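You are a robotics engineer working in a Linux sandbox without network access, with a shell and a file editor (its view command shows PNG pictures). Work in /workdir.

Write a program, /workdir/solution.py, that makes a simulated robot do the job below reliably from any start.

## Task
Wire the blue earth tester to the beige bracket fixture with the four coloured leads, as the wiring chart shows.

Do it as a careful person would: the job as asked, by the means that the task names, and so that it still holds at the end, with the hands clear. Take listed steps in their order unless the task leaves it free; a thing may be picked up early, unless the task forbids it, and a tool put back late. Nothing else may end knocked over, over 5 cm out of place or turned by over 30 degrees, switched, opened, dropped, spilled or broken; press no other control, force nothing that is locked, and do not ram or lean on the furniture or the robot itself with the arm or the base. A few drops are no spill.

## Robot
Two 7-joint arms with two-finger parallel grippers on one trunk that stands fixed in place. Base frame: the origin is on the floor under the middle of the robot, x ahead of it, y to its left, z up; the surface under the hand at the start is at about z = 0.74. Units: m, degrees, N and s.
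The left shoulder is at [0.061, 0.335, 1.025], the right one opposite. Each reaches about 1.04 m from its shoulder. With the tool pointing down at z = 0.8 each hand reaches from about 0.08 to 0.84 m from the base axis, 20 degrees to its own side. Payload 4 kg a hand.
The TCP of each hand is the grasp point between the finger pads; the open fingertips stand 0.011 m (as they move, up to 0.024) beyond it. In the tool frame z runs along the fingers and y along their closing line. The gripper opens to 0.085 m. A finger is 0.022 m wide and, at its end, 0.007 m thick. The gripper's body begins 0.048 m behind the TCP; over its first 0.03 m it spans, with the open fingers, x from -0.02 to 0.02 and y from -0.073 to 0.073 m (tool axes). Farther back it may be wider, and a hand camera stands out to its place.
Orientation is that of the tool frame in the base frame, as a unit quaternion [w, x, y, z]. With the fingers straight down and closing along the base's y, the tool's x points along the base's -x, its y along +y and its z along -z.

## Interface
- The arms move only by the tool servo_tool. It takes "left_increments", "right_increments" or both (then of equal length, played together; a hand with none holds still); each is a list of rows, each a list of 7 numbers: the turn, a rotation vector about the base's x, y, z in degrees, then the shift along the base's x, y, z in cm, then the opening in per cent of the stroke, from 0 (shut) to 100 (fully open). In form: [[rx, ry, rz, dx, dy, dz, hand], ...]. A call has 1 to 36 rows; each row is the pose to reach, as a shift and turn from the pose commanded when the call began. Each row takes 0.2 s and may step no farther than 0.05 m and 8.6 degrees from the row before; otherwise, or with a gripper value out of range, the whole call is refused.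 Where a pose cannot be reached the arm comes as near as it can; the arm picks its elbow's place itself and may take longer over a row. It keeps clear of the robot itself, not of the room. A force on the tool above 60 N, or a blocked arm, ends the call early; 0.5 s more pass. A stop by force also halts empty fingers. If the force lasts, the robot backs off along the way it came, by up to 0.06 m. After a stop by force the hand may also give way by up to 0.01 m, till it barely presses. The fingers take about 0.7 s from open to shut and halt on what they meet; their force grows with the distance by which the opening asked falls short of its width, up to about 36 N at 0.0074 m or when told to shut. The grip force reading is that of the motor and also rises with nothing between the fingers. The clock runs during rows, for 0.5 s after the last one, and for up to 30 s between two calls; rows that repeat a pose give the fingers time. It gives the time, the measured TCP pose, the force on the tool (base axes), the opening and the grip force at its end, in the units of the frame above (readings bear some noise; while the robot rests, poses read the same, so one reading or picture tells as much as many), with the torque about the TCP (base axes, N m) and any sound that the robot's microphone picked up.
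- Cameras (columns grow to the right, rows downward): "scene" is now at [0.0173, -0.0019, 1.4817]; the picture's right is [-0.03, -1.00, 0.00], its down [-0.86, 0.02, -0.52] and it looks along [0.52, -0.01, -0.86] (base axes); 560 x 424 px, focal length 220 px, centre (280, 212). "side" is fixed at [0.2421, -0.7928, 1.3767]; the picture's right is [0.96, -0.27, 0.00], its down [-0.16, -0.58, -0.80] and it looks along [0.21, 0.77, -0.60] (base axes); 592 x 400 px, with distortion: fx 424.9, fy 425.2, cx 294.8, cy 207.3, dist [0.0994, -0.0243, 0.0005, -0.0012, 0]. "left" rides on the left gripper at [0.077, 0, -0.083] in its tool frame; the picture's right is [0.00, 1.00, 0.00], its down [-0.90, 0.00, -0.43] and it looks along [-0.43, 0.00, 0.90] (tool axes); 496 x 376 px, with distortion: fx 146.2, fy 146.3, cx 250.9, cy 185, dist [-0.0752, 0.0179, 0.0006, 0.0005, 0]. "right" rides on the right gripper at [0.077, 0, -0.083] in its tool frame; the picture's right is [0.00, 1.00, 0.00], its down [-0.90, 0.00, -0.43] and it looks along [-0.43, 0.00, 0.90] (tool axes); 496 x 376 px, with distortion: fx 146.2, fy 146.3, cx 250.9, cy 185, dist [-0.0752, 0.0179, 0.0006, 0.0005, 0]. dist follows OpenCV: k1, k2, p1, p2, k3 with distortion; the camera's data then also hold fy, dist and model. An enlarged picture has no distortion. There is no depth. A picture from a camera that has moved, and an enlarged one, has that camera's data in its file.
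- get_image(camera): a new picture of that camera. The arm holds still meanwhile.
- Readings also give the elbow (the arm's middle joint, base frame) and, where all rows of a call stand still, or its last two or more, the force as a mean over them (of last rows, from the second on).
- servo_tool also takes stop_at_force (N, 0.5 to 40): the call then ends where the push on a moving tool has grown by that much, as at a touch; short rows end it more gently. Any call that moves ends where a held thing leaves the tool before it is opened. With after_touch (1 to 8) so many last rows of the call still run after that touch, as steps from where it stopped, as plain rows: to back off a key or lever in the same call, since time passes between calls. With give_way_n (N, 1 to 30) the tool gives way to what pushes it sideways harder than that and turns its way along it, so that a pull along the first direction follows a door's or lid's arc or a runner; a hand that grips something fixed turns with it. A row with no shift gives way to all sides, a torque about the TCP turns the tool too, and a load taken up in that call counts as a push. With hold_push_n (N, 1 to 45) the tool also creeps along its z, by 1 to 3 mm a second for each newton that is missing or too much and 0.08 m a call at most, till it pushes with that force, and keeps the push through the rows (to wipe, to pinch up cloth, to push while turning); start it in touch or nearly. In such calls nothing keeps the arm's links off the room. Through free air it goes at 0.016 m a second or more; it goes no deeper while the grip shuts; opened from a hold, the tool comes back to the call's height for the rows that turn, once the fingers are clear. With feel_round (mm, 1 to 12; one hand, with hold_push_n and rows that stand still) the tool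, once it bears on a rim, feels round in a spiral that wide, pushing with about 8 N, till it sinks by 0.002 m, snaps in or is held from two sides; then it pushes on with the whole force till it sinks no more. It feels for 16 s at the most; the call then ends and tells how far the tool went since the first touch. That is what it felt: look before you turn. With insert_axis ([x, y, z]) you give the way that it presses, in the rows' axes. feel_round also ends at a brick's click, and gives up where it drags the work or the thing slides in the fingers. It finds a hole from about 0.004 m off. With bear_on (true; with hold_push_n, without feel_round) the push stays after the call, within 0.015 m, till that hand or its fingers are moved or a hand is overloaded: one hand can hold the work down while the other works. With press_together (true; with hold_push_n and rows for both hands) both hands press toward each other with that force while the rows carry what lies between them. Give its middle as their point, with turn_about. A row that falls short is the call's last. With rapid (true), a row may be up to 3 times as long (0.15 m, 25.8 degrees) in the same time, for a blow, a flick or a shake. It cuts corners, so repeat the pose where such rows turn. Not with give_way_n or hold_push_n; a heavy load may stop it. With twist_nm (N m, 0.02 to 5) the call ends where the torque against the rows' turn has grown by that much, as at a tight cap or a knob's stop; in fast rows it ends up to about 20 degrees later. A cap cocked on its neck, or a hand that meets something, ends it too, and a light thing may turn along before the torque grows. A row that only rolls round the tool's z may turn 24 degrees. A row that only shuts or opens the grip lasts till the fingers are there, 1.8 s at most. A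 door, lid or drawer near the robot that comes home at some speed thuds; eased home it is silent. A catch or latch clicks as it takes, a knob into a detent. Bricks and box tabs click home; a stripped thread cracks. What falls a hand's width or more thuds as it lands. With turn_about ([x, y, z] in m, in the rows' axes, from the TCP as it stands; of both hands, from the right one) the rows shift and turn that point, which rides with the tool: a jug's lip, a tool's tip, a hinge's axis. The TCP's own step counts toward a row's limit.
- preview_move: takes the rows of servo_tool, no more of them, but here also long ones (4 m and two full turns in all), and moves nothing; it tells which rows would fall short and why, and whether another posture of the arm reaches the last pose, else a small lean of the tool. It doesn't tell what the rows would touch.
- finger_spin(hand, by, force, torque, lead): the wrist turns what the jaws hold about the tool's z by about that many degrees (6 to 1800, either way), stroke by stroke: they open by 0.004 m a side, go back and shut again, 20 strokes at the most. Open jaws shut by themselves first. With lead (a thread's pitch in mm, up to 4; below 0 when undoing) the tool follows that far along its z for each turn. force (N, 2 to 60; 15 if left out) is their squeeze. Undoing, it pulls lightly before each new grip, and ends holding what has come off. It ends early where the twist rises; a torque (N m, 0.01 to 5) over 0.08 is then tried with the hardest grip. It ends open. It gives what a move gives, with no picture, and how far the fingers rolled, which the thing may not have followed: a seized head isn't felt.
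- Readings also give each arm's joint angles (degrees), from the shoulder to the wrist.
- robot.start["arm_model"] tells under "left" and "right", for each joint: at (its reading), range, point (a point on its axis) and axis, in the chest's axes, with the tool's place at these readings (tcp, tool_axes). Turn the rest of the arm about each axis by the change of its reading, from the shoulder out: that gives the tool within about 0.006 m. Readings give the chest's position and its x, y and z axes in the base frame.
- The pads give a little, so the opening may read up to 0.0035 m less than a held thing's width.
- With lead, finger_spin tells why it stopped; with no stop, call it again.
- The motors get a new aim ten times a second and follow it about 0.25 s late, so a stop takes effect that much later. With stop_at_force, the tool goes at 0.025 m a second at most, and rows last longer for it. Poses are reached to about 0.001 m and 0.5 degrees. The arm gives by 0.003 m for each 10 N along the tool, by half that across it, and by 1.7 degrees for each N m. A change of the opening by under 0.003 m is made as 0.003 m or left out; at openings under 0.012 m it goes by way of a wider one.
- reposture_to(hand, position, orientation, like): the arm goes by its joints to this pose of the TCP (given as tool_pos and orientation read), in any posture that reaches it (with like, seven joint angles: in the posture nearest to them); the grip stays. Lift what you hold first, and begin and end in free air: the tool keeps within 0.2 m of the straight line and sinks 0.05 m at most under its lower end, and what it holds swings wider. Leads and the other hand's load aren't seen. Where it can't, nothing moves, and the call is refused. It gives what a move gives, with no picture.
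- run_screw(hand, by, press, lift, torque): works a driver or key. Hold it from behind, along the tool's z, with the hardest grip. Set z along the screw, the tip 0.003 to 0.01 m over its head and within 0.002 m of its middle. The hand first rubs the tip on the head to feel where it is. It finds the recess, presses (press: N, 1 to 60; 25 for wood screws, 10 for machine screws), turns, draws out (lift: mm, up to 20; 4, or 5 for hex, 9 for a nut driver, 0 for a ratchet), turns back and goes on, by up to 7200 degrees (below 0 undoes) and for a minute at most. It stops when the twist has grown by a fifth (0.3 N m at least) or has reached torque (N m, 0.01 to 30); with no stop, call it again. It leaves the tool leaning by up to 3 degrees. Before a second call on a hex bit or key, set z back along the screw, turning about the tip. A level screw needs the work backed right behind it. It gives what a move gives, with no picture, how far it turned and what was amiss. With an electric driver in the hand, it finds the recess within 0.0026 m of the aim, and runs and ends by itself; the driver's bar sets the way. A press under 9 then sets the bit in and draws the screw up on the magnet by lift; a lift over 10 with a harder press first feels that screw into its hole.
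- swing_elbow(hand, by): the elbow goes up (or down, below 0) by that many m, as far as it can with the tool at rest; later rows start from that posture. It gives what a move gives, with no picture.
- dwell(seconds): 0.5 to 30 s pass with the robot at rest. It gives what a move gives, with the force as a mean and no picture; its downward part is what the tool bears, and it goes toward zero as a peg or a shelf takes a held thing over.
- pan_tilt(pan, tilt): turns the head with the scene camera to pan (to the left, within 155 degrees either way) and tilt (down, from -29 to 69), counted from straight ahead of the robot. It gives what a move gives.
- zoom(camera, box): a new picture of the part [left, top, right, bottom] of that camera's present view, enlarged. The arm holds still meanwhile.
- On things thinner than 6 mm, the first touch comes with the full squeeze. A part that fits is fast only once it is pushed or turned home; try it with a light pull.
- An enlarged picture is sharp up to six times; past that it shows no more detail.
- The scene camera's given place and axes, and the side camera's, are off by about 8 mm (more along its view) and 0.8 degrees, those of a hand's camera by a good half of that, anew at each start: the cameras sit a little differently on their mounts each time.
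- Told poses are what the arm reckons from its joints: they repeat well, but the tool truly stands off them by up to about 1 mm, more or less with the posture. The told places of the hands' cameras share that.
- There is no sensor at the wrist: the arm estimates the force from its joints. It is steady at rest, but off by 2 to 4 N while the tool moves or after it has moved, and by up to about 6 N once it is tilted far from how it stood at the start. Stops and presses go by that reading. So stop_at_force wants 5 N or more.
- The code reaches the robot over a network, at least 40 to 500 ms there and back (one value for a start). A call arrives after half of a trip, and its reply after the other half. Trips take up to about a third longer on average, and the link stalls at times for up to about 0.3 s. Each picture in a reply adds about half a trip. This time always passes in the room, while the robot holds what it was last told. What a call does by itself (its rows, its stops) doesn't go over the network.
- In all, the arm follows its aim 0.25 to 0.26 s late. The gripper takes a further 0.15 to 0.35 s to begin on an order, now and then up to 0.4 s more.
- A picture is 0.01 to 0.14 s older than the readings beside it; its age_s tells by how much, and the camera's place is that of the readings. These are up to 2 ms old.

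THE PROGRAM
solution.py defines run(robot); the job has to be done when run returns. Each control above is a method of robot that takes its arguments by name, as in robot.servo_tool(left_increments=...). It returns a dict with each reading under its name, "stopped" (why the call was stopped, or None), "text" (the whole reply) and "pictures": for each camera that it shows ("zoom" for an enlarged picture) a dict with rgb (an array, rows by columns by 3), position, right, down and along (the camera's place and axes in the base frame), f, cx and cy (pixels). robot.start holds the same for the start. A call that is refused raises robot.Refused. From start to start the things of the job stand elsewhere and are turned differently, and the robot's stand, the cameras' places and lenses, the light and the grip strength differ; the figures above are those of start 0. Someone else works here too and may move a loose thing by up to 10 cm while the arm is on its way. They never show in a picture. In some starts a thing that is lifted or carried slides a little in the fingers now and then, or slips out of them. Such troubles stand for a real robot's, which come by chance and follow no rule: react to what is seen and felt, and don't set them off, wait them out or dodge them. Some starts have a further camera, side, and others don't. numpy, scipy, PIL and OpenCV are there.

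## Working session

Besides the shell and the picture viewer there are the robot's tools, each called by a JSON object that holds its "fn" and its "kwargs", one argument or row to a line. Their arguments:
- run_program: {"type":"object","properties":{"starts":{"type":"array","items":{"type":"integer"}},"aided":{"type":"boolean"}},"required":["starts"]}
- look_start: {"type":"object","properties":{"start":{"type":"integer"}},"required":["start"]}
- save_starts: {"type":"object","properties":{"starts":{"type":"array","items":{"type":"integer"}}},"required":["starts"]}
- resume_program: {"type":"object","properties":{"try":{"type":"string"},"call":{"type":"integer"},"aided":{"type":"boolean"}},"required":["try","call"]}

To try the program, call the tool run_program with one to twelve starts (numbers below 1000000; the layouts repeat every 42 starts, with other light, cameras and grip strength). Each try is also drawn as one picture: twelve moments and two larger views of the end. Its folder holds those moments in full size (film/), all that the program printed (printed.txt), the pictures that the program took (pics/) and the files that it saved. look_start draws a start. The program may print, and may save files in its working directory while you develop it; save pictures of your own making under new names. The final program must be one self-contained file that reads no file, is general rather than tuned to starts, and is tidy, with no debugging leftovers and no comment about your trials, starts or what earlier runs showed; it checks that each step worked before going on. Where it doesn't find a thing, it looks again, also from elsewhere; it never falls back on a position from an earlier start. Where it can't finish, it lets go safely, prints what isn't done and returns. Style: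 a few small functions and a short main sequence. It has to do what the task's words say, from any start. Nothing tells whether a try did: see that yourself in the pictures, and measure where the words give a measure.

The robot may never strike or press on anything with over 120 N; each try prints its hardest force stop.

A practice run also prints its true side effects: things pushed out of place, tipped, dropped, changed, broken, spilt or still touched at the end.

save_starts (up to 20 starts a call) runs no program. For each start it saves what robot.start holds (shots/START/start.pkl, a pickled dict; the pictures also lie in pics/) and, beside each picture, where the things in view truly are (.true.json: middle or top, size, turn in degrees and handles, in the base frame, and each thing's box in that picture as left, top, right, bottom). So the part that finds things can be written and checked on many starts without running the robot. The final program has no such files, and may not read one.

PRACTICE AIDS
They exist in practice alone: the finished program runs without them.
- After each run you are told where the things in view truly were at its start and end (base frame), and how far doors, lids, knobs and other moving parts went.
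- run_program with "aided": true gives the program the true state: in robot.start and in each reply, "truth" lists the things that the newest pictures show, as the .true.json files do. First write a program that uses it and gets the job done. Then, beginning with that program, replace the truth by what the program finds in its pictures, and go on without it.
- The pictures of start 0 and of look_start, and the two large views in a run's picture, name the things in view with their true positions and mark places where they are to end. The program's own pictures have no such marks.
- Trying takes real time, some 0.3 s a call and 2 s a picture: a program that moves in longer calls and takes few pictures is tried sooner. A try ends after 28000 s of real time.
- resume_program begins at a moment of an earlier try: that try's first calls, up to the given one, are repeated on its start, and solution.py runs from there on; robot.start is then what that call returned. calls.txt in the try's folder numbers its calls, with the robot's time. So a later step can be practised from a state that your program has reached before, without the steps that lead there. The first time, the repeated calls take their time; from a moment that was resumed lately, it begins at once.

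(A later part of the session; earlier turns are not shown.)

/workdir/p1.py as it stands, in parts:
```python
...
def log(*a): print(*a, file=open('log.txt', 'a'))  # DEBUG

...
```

{"fn": "run_program", "kwargs": {
  "starts": [24,25,26,27,28,29,30,31,32,33,34,35]
}}

```text
start 24: the program ran to its end; ended at 830 s after 445 calls; force stops 0; side effects: none; picture: runs/020_start24/film.png
truly, at the start (base frame, m): red test lead middle [0.541, 0.084, 0.744]; red plug middle [0.592, 0.331, 0.746], turned -26.0 degrees; red plug middle [0.553, -0.167, 0.746], turned -160.0 degrees; yellow test lead middle [0.592, -0.084, 0.742]; yellow plug middle [0.533, 0.207, 0.746], turned -7.0 degrees; yellow plug middle [0.673, -0.371, 0.746], turned -143.0 degrees; green test lead middle [0.361, 0.083, 0.743]; green plug middle [0.42, 0.279, 0.746], turned -31.0 degrees; green plug middle [0.339, -0.12, 0.746], turned -171.0 degrees; blue test lead middle [0.452, 0.003, 0.743]; blue plug middle [0.476, 0.256, 0.746], turned -21.0 degrees; blue plug middle [0.465, -0.251, 0.746], turned -161.0 degrees
truly, at the end (base frame, m): red test lead middle [0.549, 0.052, 0.763]; red plug middle [0.623, 0.253, 0.785], turned -90.0 degrees; red plug middle [0.623, -0.149, 0.785], turned -90.0 degrees; yellow test lead middle [0.517, -0.026, 0.757]; yellow plug middle [0.623, 0.201, 0.785], turned -90.0 degrees; yellow plug middle [0.623, -0.253, 0.785], turned -90.0 degrees; green test lead middle [0.529, 0.024, 0.769]; green plug middle [0.623, 0.149, 0.785], turned -90.0 degrees; green plug middle [0.623, -0.097, 0.785], turned -90.0 degrees; blue test lead middle [0.512, -0.043, 0.758]; blue plug middle [0.623, 0.097, 0.785], turned -90.0 degrees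; blue plug middle [0.623, -0.201, 0.785], turned -90.0 degrees; ring gauge middle [0.375, -0.79, 0.751], turned -90.0 degrees; thick pin gauge middle [0.37, -0.86, 0.762], turned -90.0 degrees; block gauge middle [0.37, -0.935, 0.752], turned -12.0 degrees
All four leads are wired as the chart shows.

start 25: the program ran to its end; ended at 737 s after 413 calls; force stops 0; side effects: none; picture: runs/020_start25/film.png
truly, at the start (base frame, m): red test lead middle [0.501, -0.015, 0.743]; red plug middle [0.503, 0.239, 0.746], turned -16.0 degrees; red plug middle [0.534, -0.267, 0.746], turned -156.0 degrees; yellow test lead middle [0.702, 0.016, 0.742]; yellow plug middle [0.74, 0.318, 0.746], turned -24.0 degrees; yellow plug middle [0.7, -0.288, 0.746], turned -164.0 degrees; green test lead middle [0.443, -0.108, 0.743]; green plug middle [0.445, 0.096, 0.746], turned -16.0 degrees; green plug middle [0.477, -0.31, 0.746], turned -155.0 degrees; blue test lead middle [0.645, -0.019, 0.743]; blue plug middle [0.674, 0.234, 0.746], turned -22.0 degrees; blue plug middle [0.654, -0.273, 0.746], turned -162.0 degrees
truly, at the end (base frame, m): red test lead middle [0.644, 0.002, 0.769]; red plug middle [0.723, 0.203, 0.785], turned -90.0 degrees; red plug middle [0.723, -0.199, 0.785], turned -90.0 degrees; yellow test lead middle [0.621, -0.078, 0.762]; yellow plug middle [0.723, 0.151, 0.785], turned -90.0 degrees; yellow plug middle [0.723, -0.303, 0.785], turned -90.0 degrees; green test lead middle [0.63, -0.024, 0.769]; green plug middle [0.723, 0.099, 0.785], turned -90.0 degrees; green plug middle [0.723, -0.147, 0.785], turned -90.0 degrees; blue test lead middle [0.61, -0.104, 0.756]; blue plug middle [0.723, 0.047, 0.785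], turned -90.0 degrees; blue plug middle [0.723, -0.251, 0.785], turned -90.0 degrees; ring gauge middle [0.475, -0.84, 0.751], turned -90.0 degrees; thick pin gauge middle [0.47, -0.91, 0.762], turned -90.0 degrees
All four leads are wired as the chart shows.

start 26: the program ran to its end; ended at 673 s after 390 calls; force stops 0; side effects: none; picture: runs/020_start26/film.png
truly, at the start (base frame, m): red test lead middle [0.474, 0.072, 0.743]; red plug middle [0.552, 0.311, 0.746], turned -27.0 degrees; red plug middle [0.447, -0.176, 0.746], turned -166.0 degrees; yellow test lead middle [0.481, 0.022, 0.743]; yellow plug middle [0.469, 0.323, 0.746], turned -18.0 degrees; yellow plug middle [0.535, -0.277, 0.746], turned -154.0 degrees; green test lead middle [0.322, 0.029, 0.743]; green plug middle [0.348, 0.232, 0.746], turned -22.0 degrees; green plug middle [0.333, -0.176, 0.746], turned -162.0 degrees; blue test lead middle [0.513, -0.152, 0.744]; blue plug middle [0.547, 0.095, 0.746], turned -27.0 degrees; blue plug middle [0.577, -0.398, 0.746], turned -153.0 degrees
truly, at the end (base frame, m): red test lead middle [0.499, 0.002, 0.764]; red plug middle [0.573, 0.203, 0.785], turned -90.0 degrees; red plug middle [0.573, -0.199, 0.785], turned -91.0 degrees; yellow test lead middle [0.474, -0.07, 0.756]; yellow plug middle [0.573, 0.151, 0.785], turned -90.0 degrees; yellow plug middle [0.573, -0.303, 0.785], turned -90.0 degrees; green test lead middle [0.482, -0.025, 0.764]; green plug middle [0.573, 0.099, 0.785], turned -90.0 degrees; green plug middle [0.573, -0.147, 0.785], turned -90.0 degrees; blue test lead middle [0.467, -0.124, 0.76]; blue plug middle [0.573, 0.047, 0.785], turned -90.0 degrees; blue plug middle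 [0.573, -0.251, 0.785], turned -90.0 degrees; ring gauge middle [0.325, -0.84, 0.751], turned -90.0 degrees; thick pin gauge middle [0.32, -0.91, 0.762], turned -90.0 degrees; block gauge middle [0.32, -0.985, 0.752], turned -12.0 degrees; piercing punch middle [0.485, 0.906, 0.768], turned -90.0 degrees
All four leads are wired as the chart shows.

start 27: the program ran to its end; ended at 699 s after 403 calls; force stops 0; side effects: none; picture: runs/020_start27/film.png
truly, at the start (base frame, m): red test lead middle [0.33, -0.114, 0.743]; red plug middle [0.31, 0.14, 0.746], turned -11.0 degrees; red plug middle [0.385, -0.362, 0.746], turned -151.0 degrees; yellow test lead middle [0.461, -0.029, 0.743]; yellow plug middle [0.414, 0.271, 0.746], turned -8.0 degrees; yellow plug middle [0.543, -0.322, 0.746], turned -151.0 degrees; green test lead middle [0.283, -0.156, 0.743]; green plug middle [0.287, 0.048, 0.746], turned -16.0 degrees; green plug middle [0.315, -0.359, 0.746], turned -156.0 degrees; blue test lead middle [0.498, -0.149, 0.743]; blue plug middle [0.522, 0.104, 0.746], turned -21.0 degrees; blue plug middle [0.515, -0.401, 0.746], turned -159.0 degrees
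truly, at the end (base frame, m): red test lead middle [0.495, -0.098, 0.771]; red plug middle [0.573, 0.103, 0.785], turned -90.0 degrees; red plug middle [0.573, -0.299, 0.785], turned -90.0 degrees; yellow test lead middle [0.466, -0.175, 0.761]; yellow plug middle [0.573, 0.051, 0.785], turned -90.0 degrees; yellow plug middle [0.573, -0.403, 0.785], turned -90.0 degrees; green test lead middle [0.481, -0.125, 0.767]; green plug middle [0.573, -0.001, 0.785], turned -90.0 degrees; green plug middle [0.573, -0.247, 0.785], turned -90.0 degrees; blue test lead middle [0.461, -0.203, 0.756]; blue plug middle [0.573, -0.053, 0.785], turned -90.0 degrees; blue plug middle [0.573, -0.351, 0.785], turned -90.0 degrees; ring gauge middle [0.325, -0.94, 0.751], turned -90.0 degrees
All four leads are wired as the chart shows.

start 28: the program ran to its end; ended at 824 s after 450 calls; force stops 0; side effects: none; picture: runs/020_start28/film.png
truly, at the start (base frame, m): red test lead middle [0.472, -0.197, 0.744]; red plug middle [0.494, 0.03, 0.747], turned 18.0 degrees; red plug middle [0.446, -0.431, 0.746], turned -150.0 degrees; yellow test lead middle [0.516, -0.168, 0.742]; yellow plug middle [0.541, 0.136, 0.746], turned -19.0 degrees; yellow plug middle [0.526, -0.472, 0.746], turned -162.0 degrees; green test lead middle [0.302, -0.102, 0.743]; green plug middle [0.318, 0.102, 0.746], turned -19.0 degrees; green plug middle [0.323, -0.305, 0.746], turned -159.0 degrees; blue test lead middle [0.467, -0.054, 0.743]; blue plug middle [0.428, 0.193, 0.746], turned -5.0 degrees; blue plug middle [0.461, -0.303, 0.746], turned 177.0 degrees
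truly, at the end (base frame, m): red test lead middle [0.498, -0.052, 0.76]; red plug middle [0.573, 0.153, 0.785], turned -89.0 degrees; red plug middle [0.573, -0.249, 0.785], turned -90.0 degrees; yellow test lead middle [0.485, -0.13, 0.76]; yellow plug middle [0.573, 0.101, 0.785], turned 90.0 degrees; yellow plug middle [0.573, -0.353, 0.785], turned 90.0 degrees; green test lead middle [0.48, -0.071, 0.77]; green plug middle [0.573, 0.049, 0.785], turned -90.0 degrees; green plug middle [0.573, -0.197, 0.785], turned -90.0 degrees; blue test lead middle [0.487, -0.113, 0.761]; blue plug middle [0.573, -0.003, 0.785], turned 90.0 degrees; blue plug middle [0.573, -0.301, 0.785], turned 89.0 degrees; ring gauge middle [0.325, -0.89, 0.751], turned -90.0 degrees; thick pin gauge middle [0.32, -0.96, 0.762], turned -90.0 degrees; piercing punch middle [0.485, 0.856, 0.768], turned -90.0 degrees; piercing punch middle [0.485, 0.904, 0.768], turned -90.0 degrees
Trying again: the red plug doesn't lie free
All four leads are wired as the chart shows.

start 29: the program ran to its end; ended at 699 s after 389 calls; force stops 0; side effects: none; picture: runs/020_start29/film.png
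truly, at the start (base frame, m): red test lead middle [0.445, 0.086, 0.743]; red plug middle [0.443, 0.34, 0.746], turned -16.0 degrees; red plug middle [0.482, -0.166, 0.746], turned -156.0 degrees; yellow test lead middle [0.519, 0.125, 0.743]; yellow plug middle [0.526, 0.428, 0.746], turned -17.0 degrees; yellow plug middle [0.551, -0.177, 0.746], turned -159.0 degrees; green test lead middle [0.4, 0.042, 0.743]; green plug middle [0.391, 0.247, 0.746], turned -7.0 degrees; green plug middle [0.416, -0.163, 0.746], turned -165.0 degrees; blue test lead middle [0.563, 0.04, 0.743]; blue plug middle [0.522, 0.291, 0.747], turned -10.0 degrees; blue plug middle [0.637, -0.203, 0.746], turned -146.0 degrees
truly, at the end (base frame, m): red test lead middle [0.595, 0.052, 0.771]; red plug middle [0.673, 0.253, 0.785], turned -90.0 degrees; red plug middle [0.673, -0.149, 0.785], turned -91.0 degrees; yellow test lead middle [0.566, -0.027, 0.758]; yellow plug middle [0.673, 0.201, 0.785], turned -90.0 degrees; yellow plug middle [0.673, -0.253, 0.785], turned -90.0 degrees; green test lead middle [0.58, 0.025, 0.768]; green plug middle [0.673, 0.149, 0.785], turned -90.0 degrees; green plug middle [0.673, -0.097, 0.785], turned -90.0 degrees; blue test lead middle [0.56, -0.051, 0.759]; blue plug middle [0.673, 0.097, 0.785], turned -90.0 degrees; blue plug middle [0.673, -0.201, 0.785], turned -90.0 degrees; ring gauge middle [0.425, -0.79, 0.751], turned -90.0 degrees; thick pin gauge middle [0.42, -0.86, 0.762], turned -90.0 degrees; block gauge middle [0.42, -0.935, 0.752], turned -12.0 degrees
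All four leads are wired as the chart shows.

start 30: the program ran to its end; ended at 753 s after 389 calls; force stops 0; side effects: none; picture: runs/020_start30/film.png
truly, at the start (base frame, m): red test lead middle [0.558, -0.294, 0.743]; red plug middle [0.638, -0.051, 0.747], turned -34.0 degrees; red plug middle [0.509, -0.546, 0.746], turned -180.0 degrees; yellow test lead middle [0.62, -0.226, 0.742]; yellow plug middle [0.639, 0.078, 0.746], turned -20.0 degrees; yellow plug middle [0.639, -0.53, 0.746], turned -160.0 degrees; green test lead middle [0.381, -0.219, 0.743]; green plug middle [0.41, -0.017, 0.746], turned -23.0 degrees; green plug middle [0.389, -0.424, 0.746], turned -163.0 degrees; blue test lead middle [0.482, -0.173, 0.743]; blue plug middle [0.499, 0.079, 0.746], turned -20.0 degrees; blue plug middle [0.466, -0.426, 0.746], turned -177.0 degrees
truly, at the end (base frame, m): red test lead middle [0.596, -0.148, 0.768]; red plug middle [0.673, 0.053, 0.785], turned -90.0 degrees; red plug middle [0.673, -0.349, 0.785], turned -90.0 degrees; yellow test lead middle [0.567, -0.227, 0.757]; yellow plug middle [0.673, 0.001, 0.785], turned -90.0 degrees; yellow plug middle [0.673, -0.453, 0.785], turned -90.0 degrees; green test lead middle [0.58, -0.175, 0.77]; green plug middle [0.673, -0.051, 0.785], turned -90.0 degrees; green plug middle [0.673, -0.297, 0.785], turned -90.0 degrees; blue test lead middle [0.56, -0.247, 0.758]; blue plug middle [0.673, -0.103, 0.785], turned -90.0 degrees; blue plug middle [0.673, -0.401, 0.785], turned -90.0 degrees
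All four leads are wired as the chart shows.

start 31: the program ran to its end; ended at 709 s after 395 calls; force stops 0; side effects: none; picture: runs/020_start31/film.png
truly, at the start (base frame, m): red test lead middle [0.465, -0.201, 0.743]; red plug middle [0.485, 0.052, 0.747], turned -21.0 degrees; red plug middle [0.481, -0.455, 0.746], turned -160.0 degrees; yellow test lead middle [0.612, -0.148, 0.742]; yellow plug middle [0.637, 0.155, 0.746], turned -22.0 degrees; yellow plug middle [0.625, -0.45, 0.746], turned -158.0 degrees; green test lead middle [0.383, -0.149, 0.743]; green plug middle [0.396, 0.055, 0.746], turned -18.0 degrees; green plug middle [0.408, -0.352, 0.746], turned -158.0 degrees; blue test lead middle [0.538, -0.114, 0.743]; blue plug middle [0.499, 0.137, 0.746], turned -7.0 degrees; blue plug middle [0.618, -0.354, 0.75], turned -144.0 degrees
truly, at the end (base frame, m): red test lead middle [0.595, -0.147, 0.771]; red plug middle [0.673, 0.053, 0.785], turned -90.0 degrees; red plug middle [0.673, -0.349, 0.785], turned -90.0 degrees; yellow test lead middle [0.567, -0.226, 0.757]; yellow plug middle [0.673, 0.001, 0.785], turned -90.0 degrees; yellow plug middle [0.673, -0.453, 0.785], turned -90.0 degrees; green test lead middle [0.58, -0.175, 0.769]; green plug middle [0.673, -0.051, 0.785], turned -90.0 degrees; green plug middle [0.673, -0.297, 0.785], turned -90.0 degrees; blue test lead middle [0.561, -0.247, 0.757]; blue plug middle [0.673, -0.103, 0.785], turned -90.0 degrees; blue plug middle [0.673, -0.401, 0.785], turned -90.0 degrees
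All four leads are wired as the chart shows.

start 32: the program ran to its end; ended at 785 s after 457 calls; force stops 0; side effects: none; picture: runs/020_start32/film.png
truly, at the start (base frame, m): red test lead middle [0.306, -0.242, 0.743]; red plug middle [0.328, 0.011, 0.746], turned -21.0 degrees; red plug middle [0.319, -0.496, 0.746], turned -161.0 degrees; yellow test lead middle [0.402, -0.121, 0.742]; yellow plug middle [0.396, 0.183, 0.746], turned -16.0 degrees; yellow plug middle [0.443, -0.423, 0.746], turned -156.0 degrees; green test lead middle [0.24, -0.203, 0.743]; green plug middle [0.255, 0.0, 0.746], turned -19.0 degrees; green plug middle [0.261, -0.407, 0.746], turned -159.0 degrees; blue test lead middle [0.496, -0.301, 0.743]; blue plug middle [0.493, -0.047, 0.746], turned -15.0 degrees; blue plug middle [0.536, -0.553, 0.746], turned -155.0 degrees
truly, at the end (base frame, m): red test lead middle [0.443, -0.145, 0.77]; red plug middle [0.523, 0.053, 0.785], turned -89.0 degrees; red plug middle [0.523, -0.349, 0.785], turned -90.0 degrees; yellow test lead middle [0.42, -0.232, 0.758]; yellow plug middle [0.523, 0.001, 0.785], turned -90.0 degrees; yellow plug middle [0.523, -0.453, 0.785], turned -90.0 degrees; green test lead middle [0.43, -0.174, 0.768]; green plug middle [0.523, -0.051, 0.785], turned -90.0 degrees; green plug middle [0.523, -0.297, 0.785], turned -90.0 degrees; blue test lead middle [0.423, -0.23, 0.759]; blue plug middle [0.523, -0.103, 0.785], turned -90.0 degrees; blue plug middle [0.523, -0.401, 0.785], turned -90.0 degrees; piercing punch middle [0.435, 0.756, 0.768], turned -90.0 degrees; piercing punch middle [0.435, 0.804, 0.768], turned -90.0 degrees
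All four leads are wired as the chart shows.

start 33: the program ran to its end; ended at 570 s after 368 calls; force stops 0; side effects: none; picture: runs/020_start33/film.png
truly, at the start (base frame, m): red test lead middle [0.476, 0.077, 0.743]; red plug middle [0.501, 0.33, 0.746], turned -22.0 degrees; red plug middle [0.487, -0.177, 0.746], turned -162.0 degrees; yellow test lead middle [0.572, 0.127, 0.742]; yellow plug middle [0.599, 0.429, 0.746], turned -22.0 degrees; yellow plug middle [0.581, -0.178, 0.746], turned -162.0 degrees; green test lead middle [0.389, 0.035, 0.743]; green plug middle [0.394, 0.239, 0.746], turned -16.0 degrees; green plug middle [0.422, -0.167, 0.746], turned -156.0 degrees; blue test lead middle [0.596, -0.117, 0.743]; blue plug middle [0.623, 0.136, 0.746], turned -22.0 degrees; blue plug middle [0.606, -0.371, 0.746], turned -162.0 degrees
truly, at the end (base frame, m): red test lead middle [0.595, 0.052, 0.771]; red plug middle [0.673, 0.253, 0.785], turned -90.0 degrees; red plug middle [0.673, -0.149, 0.785], turned -90.0 degrees; yellow test lead middle [0.567, -0.024, 0.758]; yellow plug middle [0.673, 0.201, 0.785], turned -90.0 degrees; yellow plug middle [0.673, -0.253, 0.785], turned -90.0 degrees; green test lead middle [0.58, 0.025, 0.767]; green plug middle [0.673, 0.149, 0.785], turned -90.0 degrees; green plug middle [0.673, -0.097, 0.785], turned -90.0 degrees; blue test lead middle [0.561, -0.055, 0.757]; blue plug middle [0.673, 0.097, 0.785], turned -90.0 degrees; blue plug middle [0.673, -0.201, 0.785], turned -90.0 degrees; ring gauge middle [0.425, -0.79, 0.751], turned -90.0 degrees; thick pin gauge middle [0.42, -0.86, 0.762], turned -90.0 degrees; block gauge middle [0.42, -0.935, 0.752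], turned -12.0 degrees
All four leads are wired as the chart shows.

start 34: the program ran to its end; ended at 780 s after 403 calls; force stops 0; side effects: none; picture: runs/020_start34/film.png
truly, at the start (base frame, m): red test lead middle [0.386, -0.145, 0.743]; red plug middle [0.401, 0.108, 0.746], turned -7.0 degrees; red plug middle [0.345, -0.396, 0.746], turned -178.0 degrees; yellow test lead middle [0.448, 0.05, 0.742]; yellow plug middle [0.49, 0.349, 0.746], turned -28.0 degrees; yellow plug middle [0.435, -0.255, 0.746], turned -166.0 degrees; green test lead middle [0.249, -0.104, 0.743]; green plug middle [0.281, 0.098, 0.747], turned -24.0 degrees; green plug middle [0.255, -0.309, 0.746], turned -164.0 degrees; blue test lead middle [0.29, 0.014, 0.743]; blue plug middle [0.258, 0.266, 0.746], turned -8.0 degrees; blue plug middle [0.331, -0.238, 0.746], turned -163.0 degrees
truly, at the end (base frame, m): red test lead middle [0.446, 0.002, 0.765]; red plug middle [0.523, 0.203, 0.785], turned -89.0 degrees; red plug middle [0.523, -0.199, 0.785], turned -90.0 degrees; yellow test lead middle [0.422, -0.08, 0.758]; yellow plug middle [0.523, 0.151, 0.785], turned -90.0 degrees; yellow plug middle [0.523, -0.303, 0.785], turned -90.0 degrees; green test lead middle [0.431, -0.026, 0.765]; green plug middle [0.523, 0.099, 0.785], turned 90.0 degrees; green plug middle [0.523, -0.147, 0.785], turned 90.0 degrees; blue test lead middle [0.409, -0.099, 0.76]; blue plug middle [0.523, 0.047, 0.785], turned -90.0 degrees; blue plug middle [0.523, -0.251, 0.785], turned -90.0 degrees; ring gauge middle [0.275, -0.84, 0.751], turned -90.0 degrees; thick pin gauge middle [0.27, -0.91, 0.762], turned -90.0 degrees; piercing punch middle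 [0.435, 0.906, 0.768], turned -90.0 degrees; block gauge middle [0.27, -0.985, 0.752], turned -12.0 degrees
All four leads are wired as the chart shows.

start 35: the program ran to its end; ended at 744 s after 382 calls; force stops 0; side effects: none; picture: runs/020_start35/film.png
truly, at the start (base frame, m): red test lead middle [0.44, -0.064, 0.743]; red plug middle [0.431, 0.19, 0.746], turned -14.0 degrees; red plug middle [0.484, -0.315, 0.746], turned -154.0 degrees; yellow test lead middle [0.64, 0.001, 0.742]; yellow plug middle [0.695, 0.301, 0.746], turned -27.0 degrees; yellow plug middle [0.622, -0.302, 0.746], turned -167.0 degrees; green test lead middle [0.393, -0.125, 0.743]; green plug middle [0.347, 0.074, 0.745], turned 10.0 degrees; green plug middle [0.426, -0.327, 0.746], turned -161.0 degrees; blue test lead middle [0.579, -0.199, 0.743]; blue plug middle [0.604, 0.054, 0.746], turned -21.0 degrees; blue plug middle [0.592, -0.453, 0.746], turned -161.0 degrees
truly, at the end (base frame, m): red test lead middle [0.594, -0.047, 0.77]; red plug middle [0.673, 0.153, 0.785], turned -89.0 degrees; red plug middle [0.673, -0.249, 0.785], turned -90.0 degrees; yellow test lead middle [0.563, -0.127, 0.759]; yellow plug middle [0.673, 0.101, 0.785], turned -90.0 degrees; yellow plug middle [0.673, -0.353, 0.785], turned -90.0 degrees; green test lead middle [0.58, -0.075, 0.767]; green plug middle [0.673, 0.049, 0.785], turned -90.0 degrees; green plug middle [0.672, -0.197, 0.785], turned -90.0 degrees; blue test lead middle [0.562, -0.162, 0.757]; blue plug middle [0.673, -0.003, 0.785], turned -90.0 degrees; blue plug middle [0.673, -0.301, 0.785], turned -90.0 degrees; ring gauge middle [0.425, -0.89, 0.751], turned -90.0 degrees
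All four leads are wired as the chart shows.
```

```bash
cd /workdir
cat summ.py | head -40; python3 summ.py 020 | cut -c1-260 | head -120
```

```text
import sys,glob,re
import numpy as np
full='-v' in sys.argv; args=[a for a in sys.argv[1:] if a!='-v']
for d in sorted(glob.glob('runs/%s_*'%args[0]),key=lambda d:int(d.split('start')[1])):
    if len(args)>1 and d.split('start')[1] not in args[1:]: continue
    try: T=open(d+'/log.txt').read()
    except: continue
    num=lambda l:[float(x) for x in re.findall(r'-?\d+\.?\d*',l)]
    P=np.array([num(l)[:6] for l in T.split('\n') if l.strip().startswith('push')]+[[0]*6])
    H=[num(l)[0] for l in T.split('\n') if 'home?' in l][-8:] or [9]
    print('###',d[5:],'rows',min(re.findall(r'row \w+ ([\d.]+)',T) or ['-']),'sight',re.findall(r'sightings (\d+)',T),'aims',T.count('socket '),'lays',' '.join(f"{a}/{b}" for a,b in re.findall(r'lay \w+ 0\.(\w+) roll (\S+)',T)),'| maxF',-P[:,3].min(),'side',np.abs(P[:,4:6]).max(),'depth',P[:,0].max(),'home',min(H),max(H))
    n=0
    for b in re.split(r'\n(?===)',T):
        if any(k in b for k in ('TROUBLE','SHORT','stop:','NOPLAN')) or b.count('touch ')>1 or (full and 'lay ' in b):
            keep=('==','TROUBLE','SHORT','stop:','lay ','NOPLAN')+(('held','socket','eased','fit','width','touch','beside') if full else ())
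            n+=1
            if n<=(30 if full else 6): print('  ',' | '.join(re.sub(r'\s+',' ',l.strip())[:100] for l in b.split('\n') if any(k in l for k in keep))[:600])
### 020_start24 rows 0.87 sight ['17', '18'] aims 8 lays 004/0 015/0 015/0 015/0 150/0 015/0 | maxF 22.0 side 4.0 depth 16.2 home 0.2 1.7
   == 182 yellow tester 0 [0.534 0.222 0.746] 90 True 8 | SHORT [0.611 0.201 0.84 ] [0.6138 0.201 0.8407] [1.7, 42.5, -21.1, 88.7, 25.0, 43.2, 147.0]
   == 340 blue tester 0 [0.484 0.271 0.746] 70 True 6 | NOPLAN
   == 677 green fixture 0 [ 0.343 -0.136 0.746] -80 True 2 | SHORT [ 0.61 -0.097 0.839] [ 0.6133 -0.097 0.8397] [11.4, 47.2, -24.4, 80.1, 29.2, 49.9, 135.5]
### 020_start25 rows 0.9 sight ['17', '18'] aims 8 lays 027/-10 210/0 015/-10 015/0 015/0 | maxF 21.0 side 4.0 depth 16.0 home -0.3 1.2
   == 52 yellow fixture 0 [ 0.709 -0.301 0.746] -70 True 8 | NOPLAN
### 020_start26 rows 0.88 sight ['17', '17'] aims 8 lays 120/0 027/20 080/0 027/-10 | maxF 24.0 side 3.0 depth 16.1 home -0.3 1.0
   == 169 red fixture 0 [ 0.454 -0.191 0.746] -70 True 8 | SHORT [ 0.56 -0.199 0.84 ] [ 0.5633 -0.199 0.8406] [0.7, 38.8, -23.9, 97.3, 27.7, 41.0, 141.0]
### 020_start27 rows 0.9 sight ['17', '19'] aims 8 lays 015/10 015/-10 080/0 015/0 | maxF 18.0 side 4.0 depth 16.1 home 0.1 1.0
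   == 555 green fixture 1 [ 0.357 -0.343 0.746] -70 True 2 | SHORT [ 0.561 -0.246 0.839] [ 0.5637 -0.2464 0.8393] [-16.5, 42.9, -43.0, 100.2, 45.9, 44.9, 131.3]
### 020_start28 rows 0.86 sight ['17', '18'] aims 8 lays 340/0 140/0 004/0 015/0 004/0 015/0 | maxF 22.0 side 4.0 depth 16.2 home 0.7 1.8
   == 242 red fixture 0 [ 0.456 -0.317 0.746] -80 True 7 | TROUBLE the red plug doesn't lie free
### 020_start29 rows 0.89 sight ['17', '17'] aims 8 lays 027/20 015/0 015/0 | maxF 21.0 side 4.0 depth 16.2 home 0.0 1.5
   == 177 yellow fixture 0 [ 0.554 -0.212 0.746] -70 True 8 | SHORT [ 0.661 -0.253 0.839] [ 0.6636 -0.2524 0.84 ] [-1.2, 46.2, -16.7, 79.5, 19.0, 46.9, 158.7]
### 020_start30 rows 0.91 sight ['16', '17'] aims 8 lays 027/-20 015/20 015/-20 | maxF 22.0 side 4.0 depth 16.1 home 0.5 1.9
### 020_start31 rows 0.92 sight ['17', '18'] aims 8 lays 027/10 015/0 027/10 027/0 | maxF 19.0 side 4.0 depth 16.1 home 0.2 1.7
### 020_start32 rows 0.88 sight ['17', '17'] aims 8 lays 150/0 290/0 027/0 080/0 015/0 015/-10 | maxF 24.0 side 4.0 depth 16.2 home -0.2 0.9
### 020_start33 rows 0.9 sight ['16', '18'] aims 8 lays 027/-10 015/0 | maxF 18.0 side 5.0 depth 16.4 home 0.4 1.3
### 020_start34 rows 0.89 sight ['18', '17'] aims 8 lays 015/-10 015/0 015/0 | maxF 25.0 side 4.0 depth 16.4 home 0.7 1.5
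### 020_start35 rows 0.88 sight ['17', '18'] aims 8 lays 015/10 015/0 180/0 | maxF 19.0 side 4.0 depth 16.2 home -0.3 2.2
   == 103 yellow tester 0 [0.674 0.171 0.746] 60 True 8 | NOPLAN
   == 648 green fixture 0 [ 0.433 -0.265 0.746] -100 True 1 | SHORT [ 0.66 -0.196 0.839] [ 0.6628 -0.1968 0.8397] [-0.1, 49.0, -26.1, 77.1, 29.7, 50.4, 146.2]
```

View /workdir/runs/020_start28/film.png

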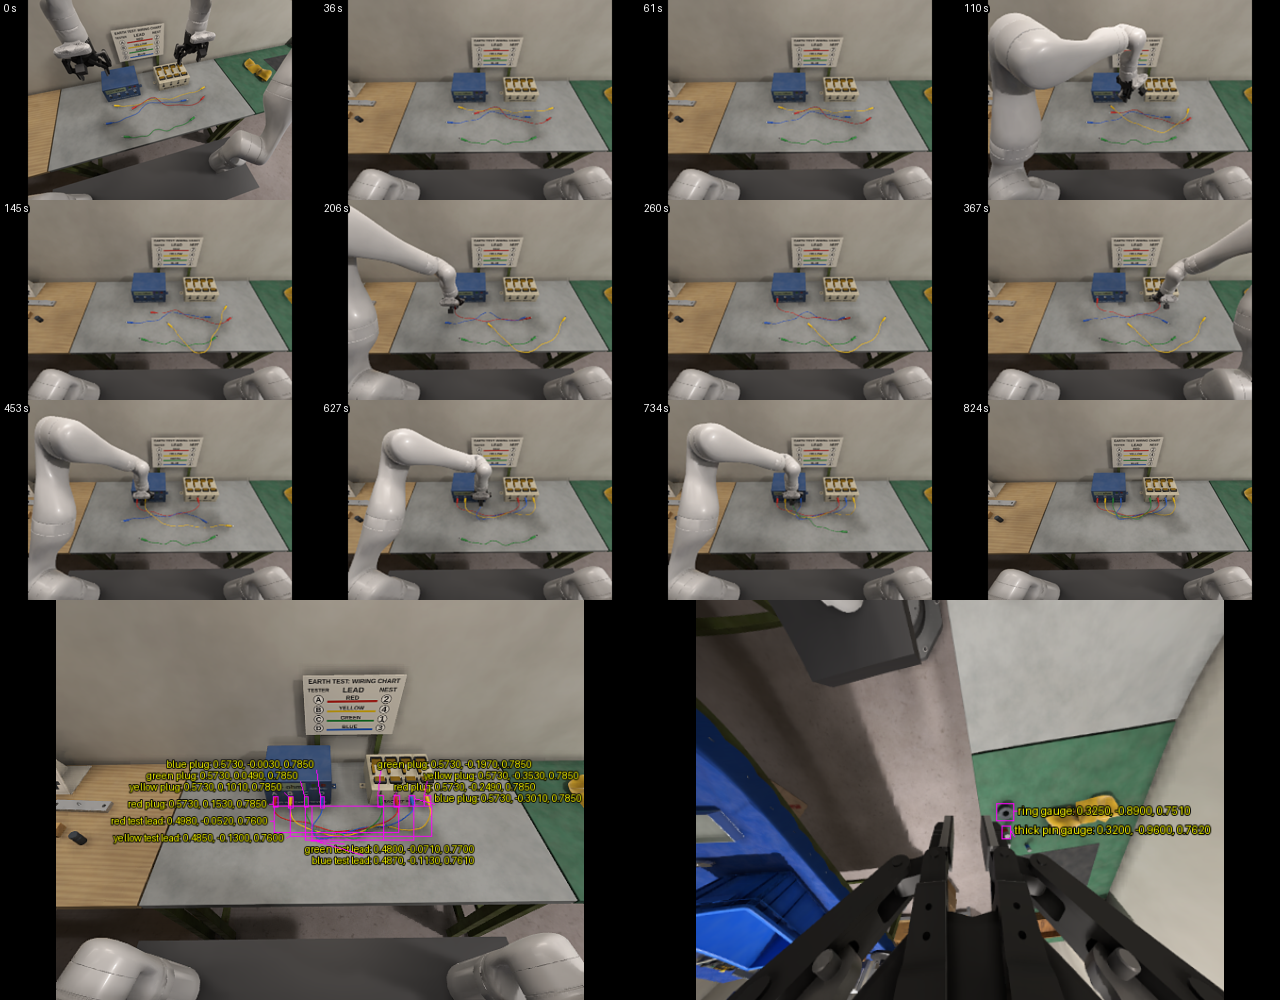

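```bash
cd /workdir; python3 - <<'E'
import glob,re,numpy as np
num=lambda l:[float(x) for x in re.findall(r'-?\d+\.?\d*',l)]
A=[];B=[];F=[];Hd=[]
for d in sorted(glob.glob('runs/019_*')+glob.glob('runs/020_*')):
    T=open(d+'/log.txt').read().split('\n')
    H=np.array([num(l) for l in T if 'home?' in l][-8:])
    if len(H)<8: continue
    n=np.linalg.norm(H[:,:3],axis=1)
    S=np.array([num(l) for l in T if 'scene-hand' in l])
    be=[num(l)[0] for l in T if 'beside' in l]
    print(d,'home norm max',n.max().round(1),H[n.argmax()],'share min',H[:,5].min(),'| scene-hand',np.abs(S).max(0),'beside',np.abs(be).max() if be else None,'fit',min(num(l)[-1] for l in T if l.strip().startswith('fit')),'held',min(num(l)[-2] for l in T if l.strip().startswith('held')))
E
```

```text
runs/019_start13 home norm max 1.7 [ 1.4 -0.3 -1.  -0.   0.2  1. ] share min 1.0 | scene-hand [ 5.3  4.8  0.  10. ] beside 2.3 fit 1.0 held 0.93
runs/019_start14 home norm max 2.2 [ 2.2  0.  -0.3 -0.3 -0.2  1. ] share min 0.97 | scene-hand [2.2 6.3 0.  0. ] beside 2.2 fit 0.99 held 0.93
runs/019_start15 home norm max 1.4 [ 0.9 -0.  -1.1 -0.1 -0.2  1. ] share min 0.99 | scene-hand [6.8 6.4 0.  0. ] beside 2.8 fit 1.0 held 0.93
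runs/019_start2 home norm max 1.8 [ 1.7  0.5 -0.5 -0.9 -0.6  1. ] share min 1.0 | scene-hand [ 5.3  5.5  0.  10. ] beside 2.9 fit 1.0 held 0.93
runs/019_start20 home norm max 1.6 [ 1.4  -0.1  -0.8   0.1  -0.    0.99] share min 0.99 | scene-hand [ 8.3  4.8  0.  10. ] beside 1.8 fit 1.0 held 0.97
runs/019_start21 home norm max 1.3 [ 0.9  0.  -0.9  0.3  0.2  1. ] share min 1.0 | scene-hand [1.3 4.8 0.  0. ] beside 1.2 fit 1.0 held 1.0
runs/019_start22 home norm max 2.4 [ 1.9   0.5  -1.4   0.1   0.2   0.98] share min 0.98 | scene-hand [ 4.3  7.   0.  10. ] beside 5.0 fit 1.0 held 0.93
runs/019_start23 home norm max 1.6 [ 1.2 -0.1 -1.1  0.2  0.2  1. ] share min 1.0 | scene-hand [ 4.1  6.3  0.  10. ] beside 1.8 fit 1.0 held 1.0
runs/019_start3 home norm max 1.8 [ 0.6 -1.5 -0.9  0.4 -0.1  1. ] share min 0.99 | scene-hand [2.8 4.8 0.  0. ] beside 0.1 fit 1.0 held 1.0
runs/019_start5 home norm max 1.8 [ 1.6  0.1 -0.9 -0.3  0.1  1. ] share min 0.96 | scene-hand [ 3.5  4.7  0.  10. ] beside 1.0 fit 0.97 held 0.93
runs/019_start8 home norm max 2.0 [ 1.7   0.7  -0.7  -0.3   0.    0.99] share min 0.98 | scene-hand [ 3.   6.2  0.  10. ] beside 2.2 fit 0.98 held 0.93
runs/020_start24 home norm max 1.9 [ 1.7  0.5 -0.7 -0.2 -0.5  1. ] share min 0.98 | scene-hand [ 5.6  3.8  0.  10. ] beside 3.7 fit 0.99 held 0.97
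runs/020_start25 home norm max 1.6 [ 1.2  0.3 -1.  -0.1  0.3  1. ] share min 0.95 | scene-hand [ 1.9  6.3  0.  10. ] beside 2.5 fit 0.97 held 0.97
runs/020_start26 home norm max 1.6 [ 1.   -0.1  -1.2  -0.1   0.4   0.97] share min 0.97 | scene-hand [2.8 4.7 0.  0. ] beside 0.9 fit 0.99 held 0.99
runs/020_start27 home norm max 1.6 [ 1.  -0.8 -1.  -0.1 -0.4  1. ] share min 0.99 | scene-hand [4.1 7.7 0.  0. ] beside 1.8 fit 1.0 held 0.93
runs/020_start28 home norm max 2.3 [ 1.8   0.1  -1.5   0.4  -0.2   0.98] share min 0.98 | scene-hand [ 5.2  6.2  0.  10. ] beside 2.1 fit 0.88 held 0.93
runs/020_start29 home norm max 2.1 [ 1.5  0.2 -1.4 -0.3 -0.3  1. ] share min 0.95 | scene-hand [ 4.1  7.   0.  10. ] beside 2.1 fit 0.97 held 0.97
runs/020_start30 home norm max 2.4 [ 1.9   0.1  -1.5   0.2   0.5   0.98] share min 0.98 | scene-hand [ 4.3  4.8  0.  10. ] beside 2.3 fit 1.0 held 0.97
runs/020_start31 home norm max 2.2 [ 1.7  -0.2  -1.4   0.2   0.2   0.97] share min 0.97 | scene-hand [4.1 6.3 0.  0. ] beside 2.0 fit 0.97 held 0.93
runs/020_start32 home norm max 1.9 [ 0.8 -0.2 -1.7  0.3  0.5  1. ] share min 1.0 | scene-hand [ 3.7  5.   0.  10. ] beside 2.1 fit 0.99 held 0.97
runs/020_start33 home norm max 1.7 [ 1.   0.4 -1.3  0.1 -0.3  1. ] share min 0.98 | scene-hand [ 3.   6.3  0.  10. ] beside 3.1 fit 0.99 held 0.93
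runs/020_start34 home norm max 2.1 [ 1.3 -0.1 -1.7  0.2  0.6  1. ] share min 0.96 | scene-hand [5.3 7.7 0.  0. ] beside 2.4 fit 0.99 held 0.93
runs/020_start35 home norm max 2.5 [ 2.2 -0.8 -0.8  1.5 -1.   1. ] share min 0.96 | scene-hand [ 3.2  6.2  0.  10. ] beside 3.6 fit 0.97 held 0.93
```

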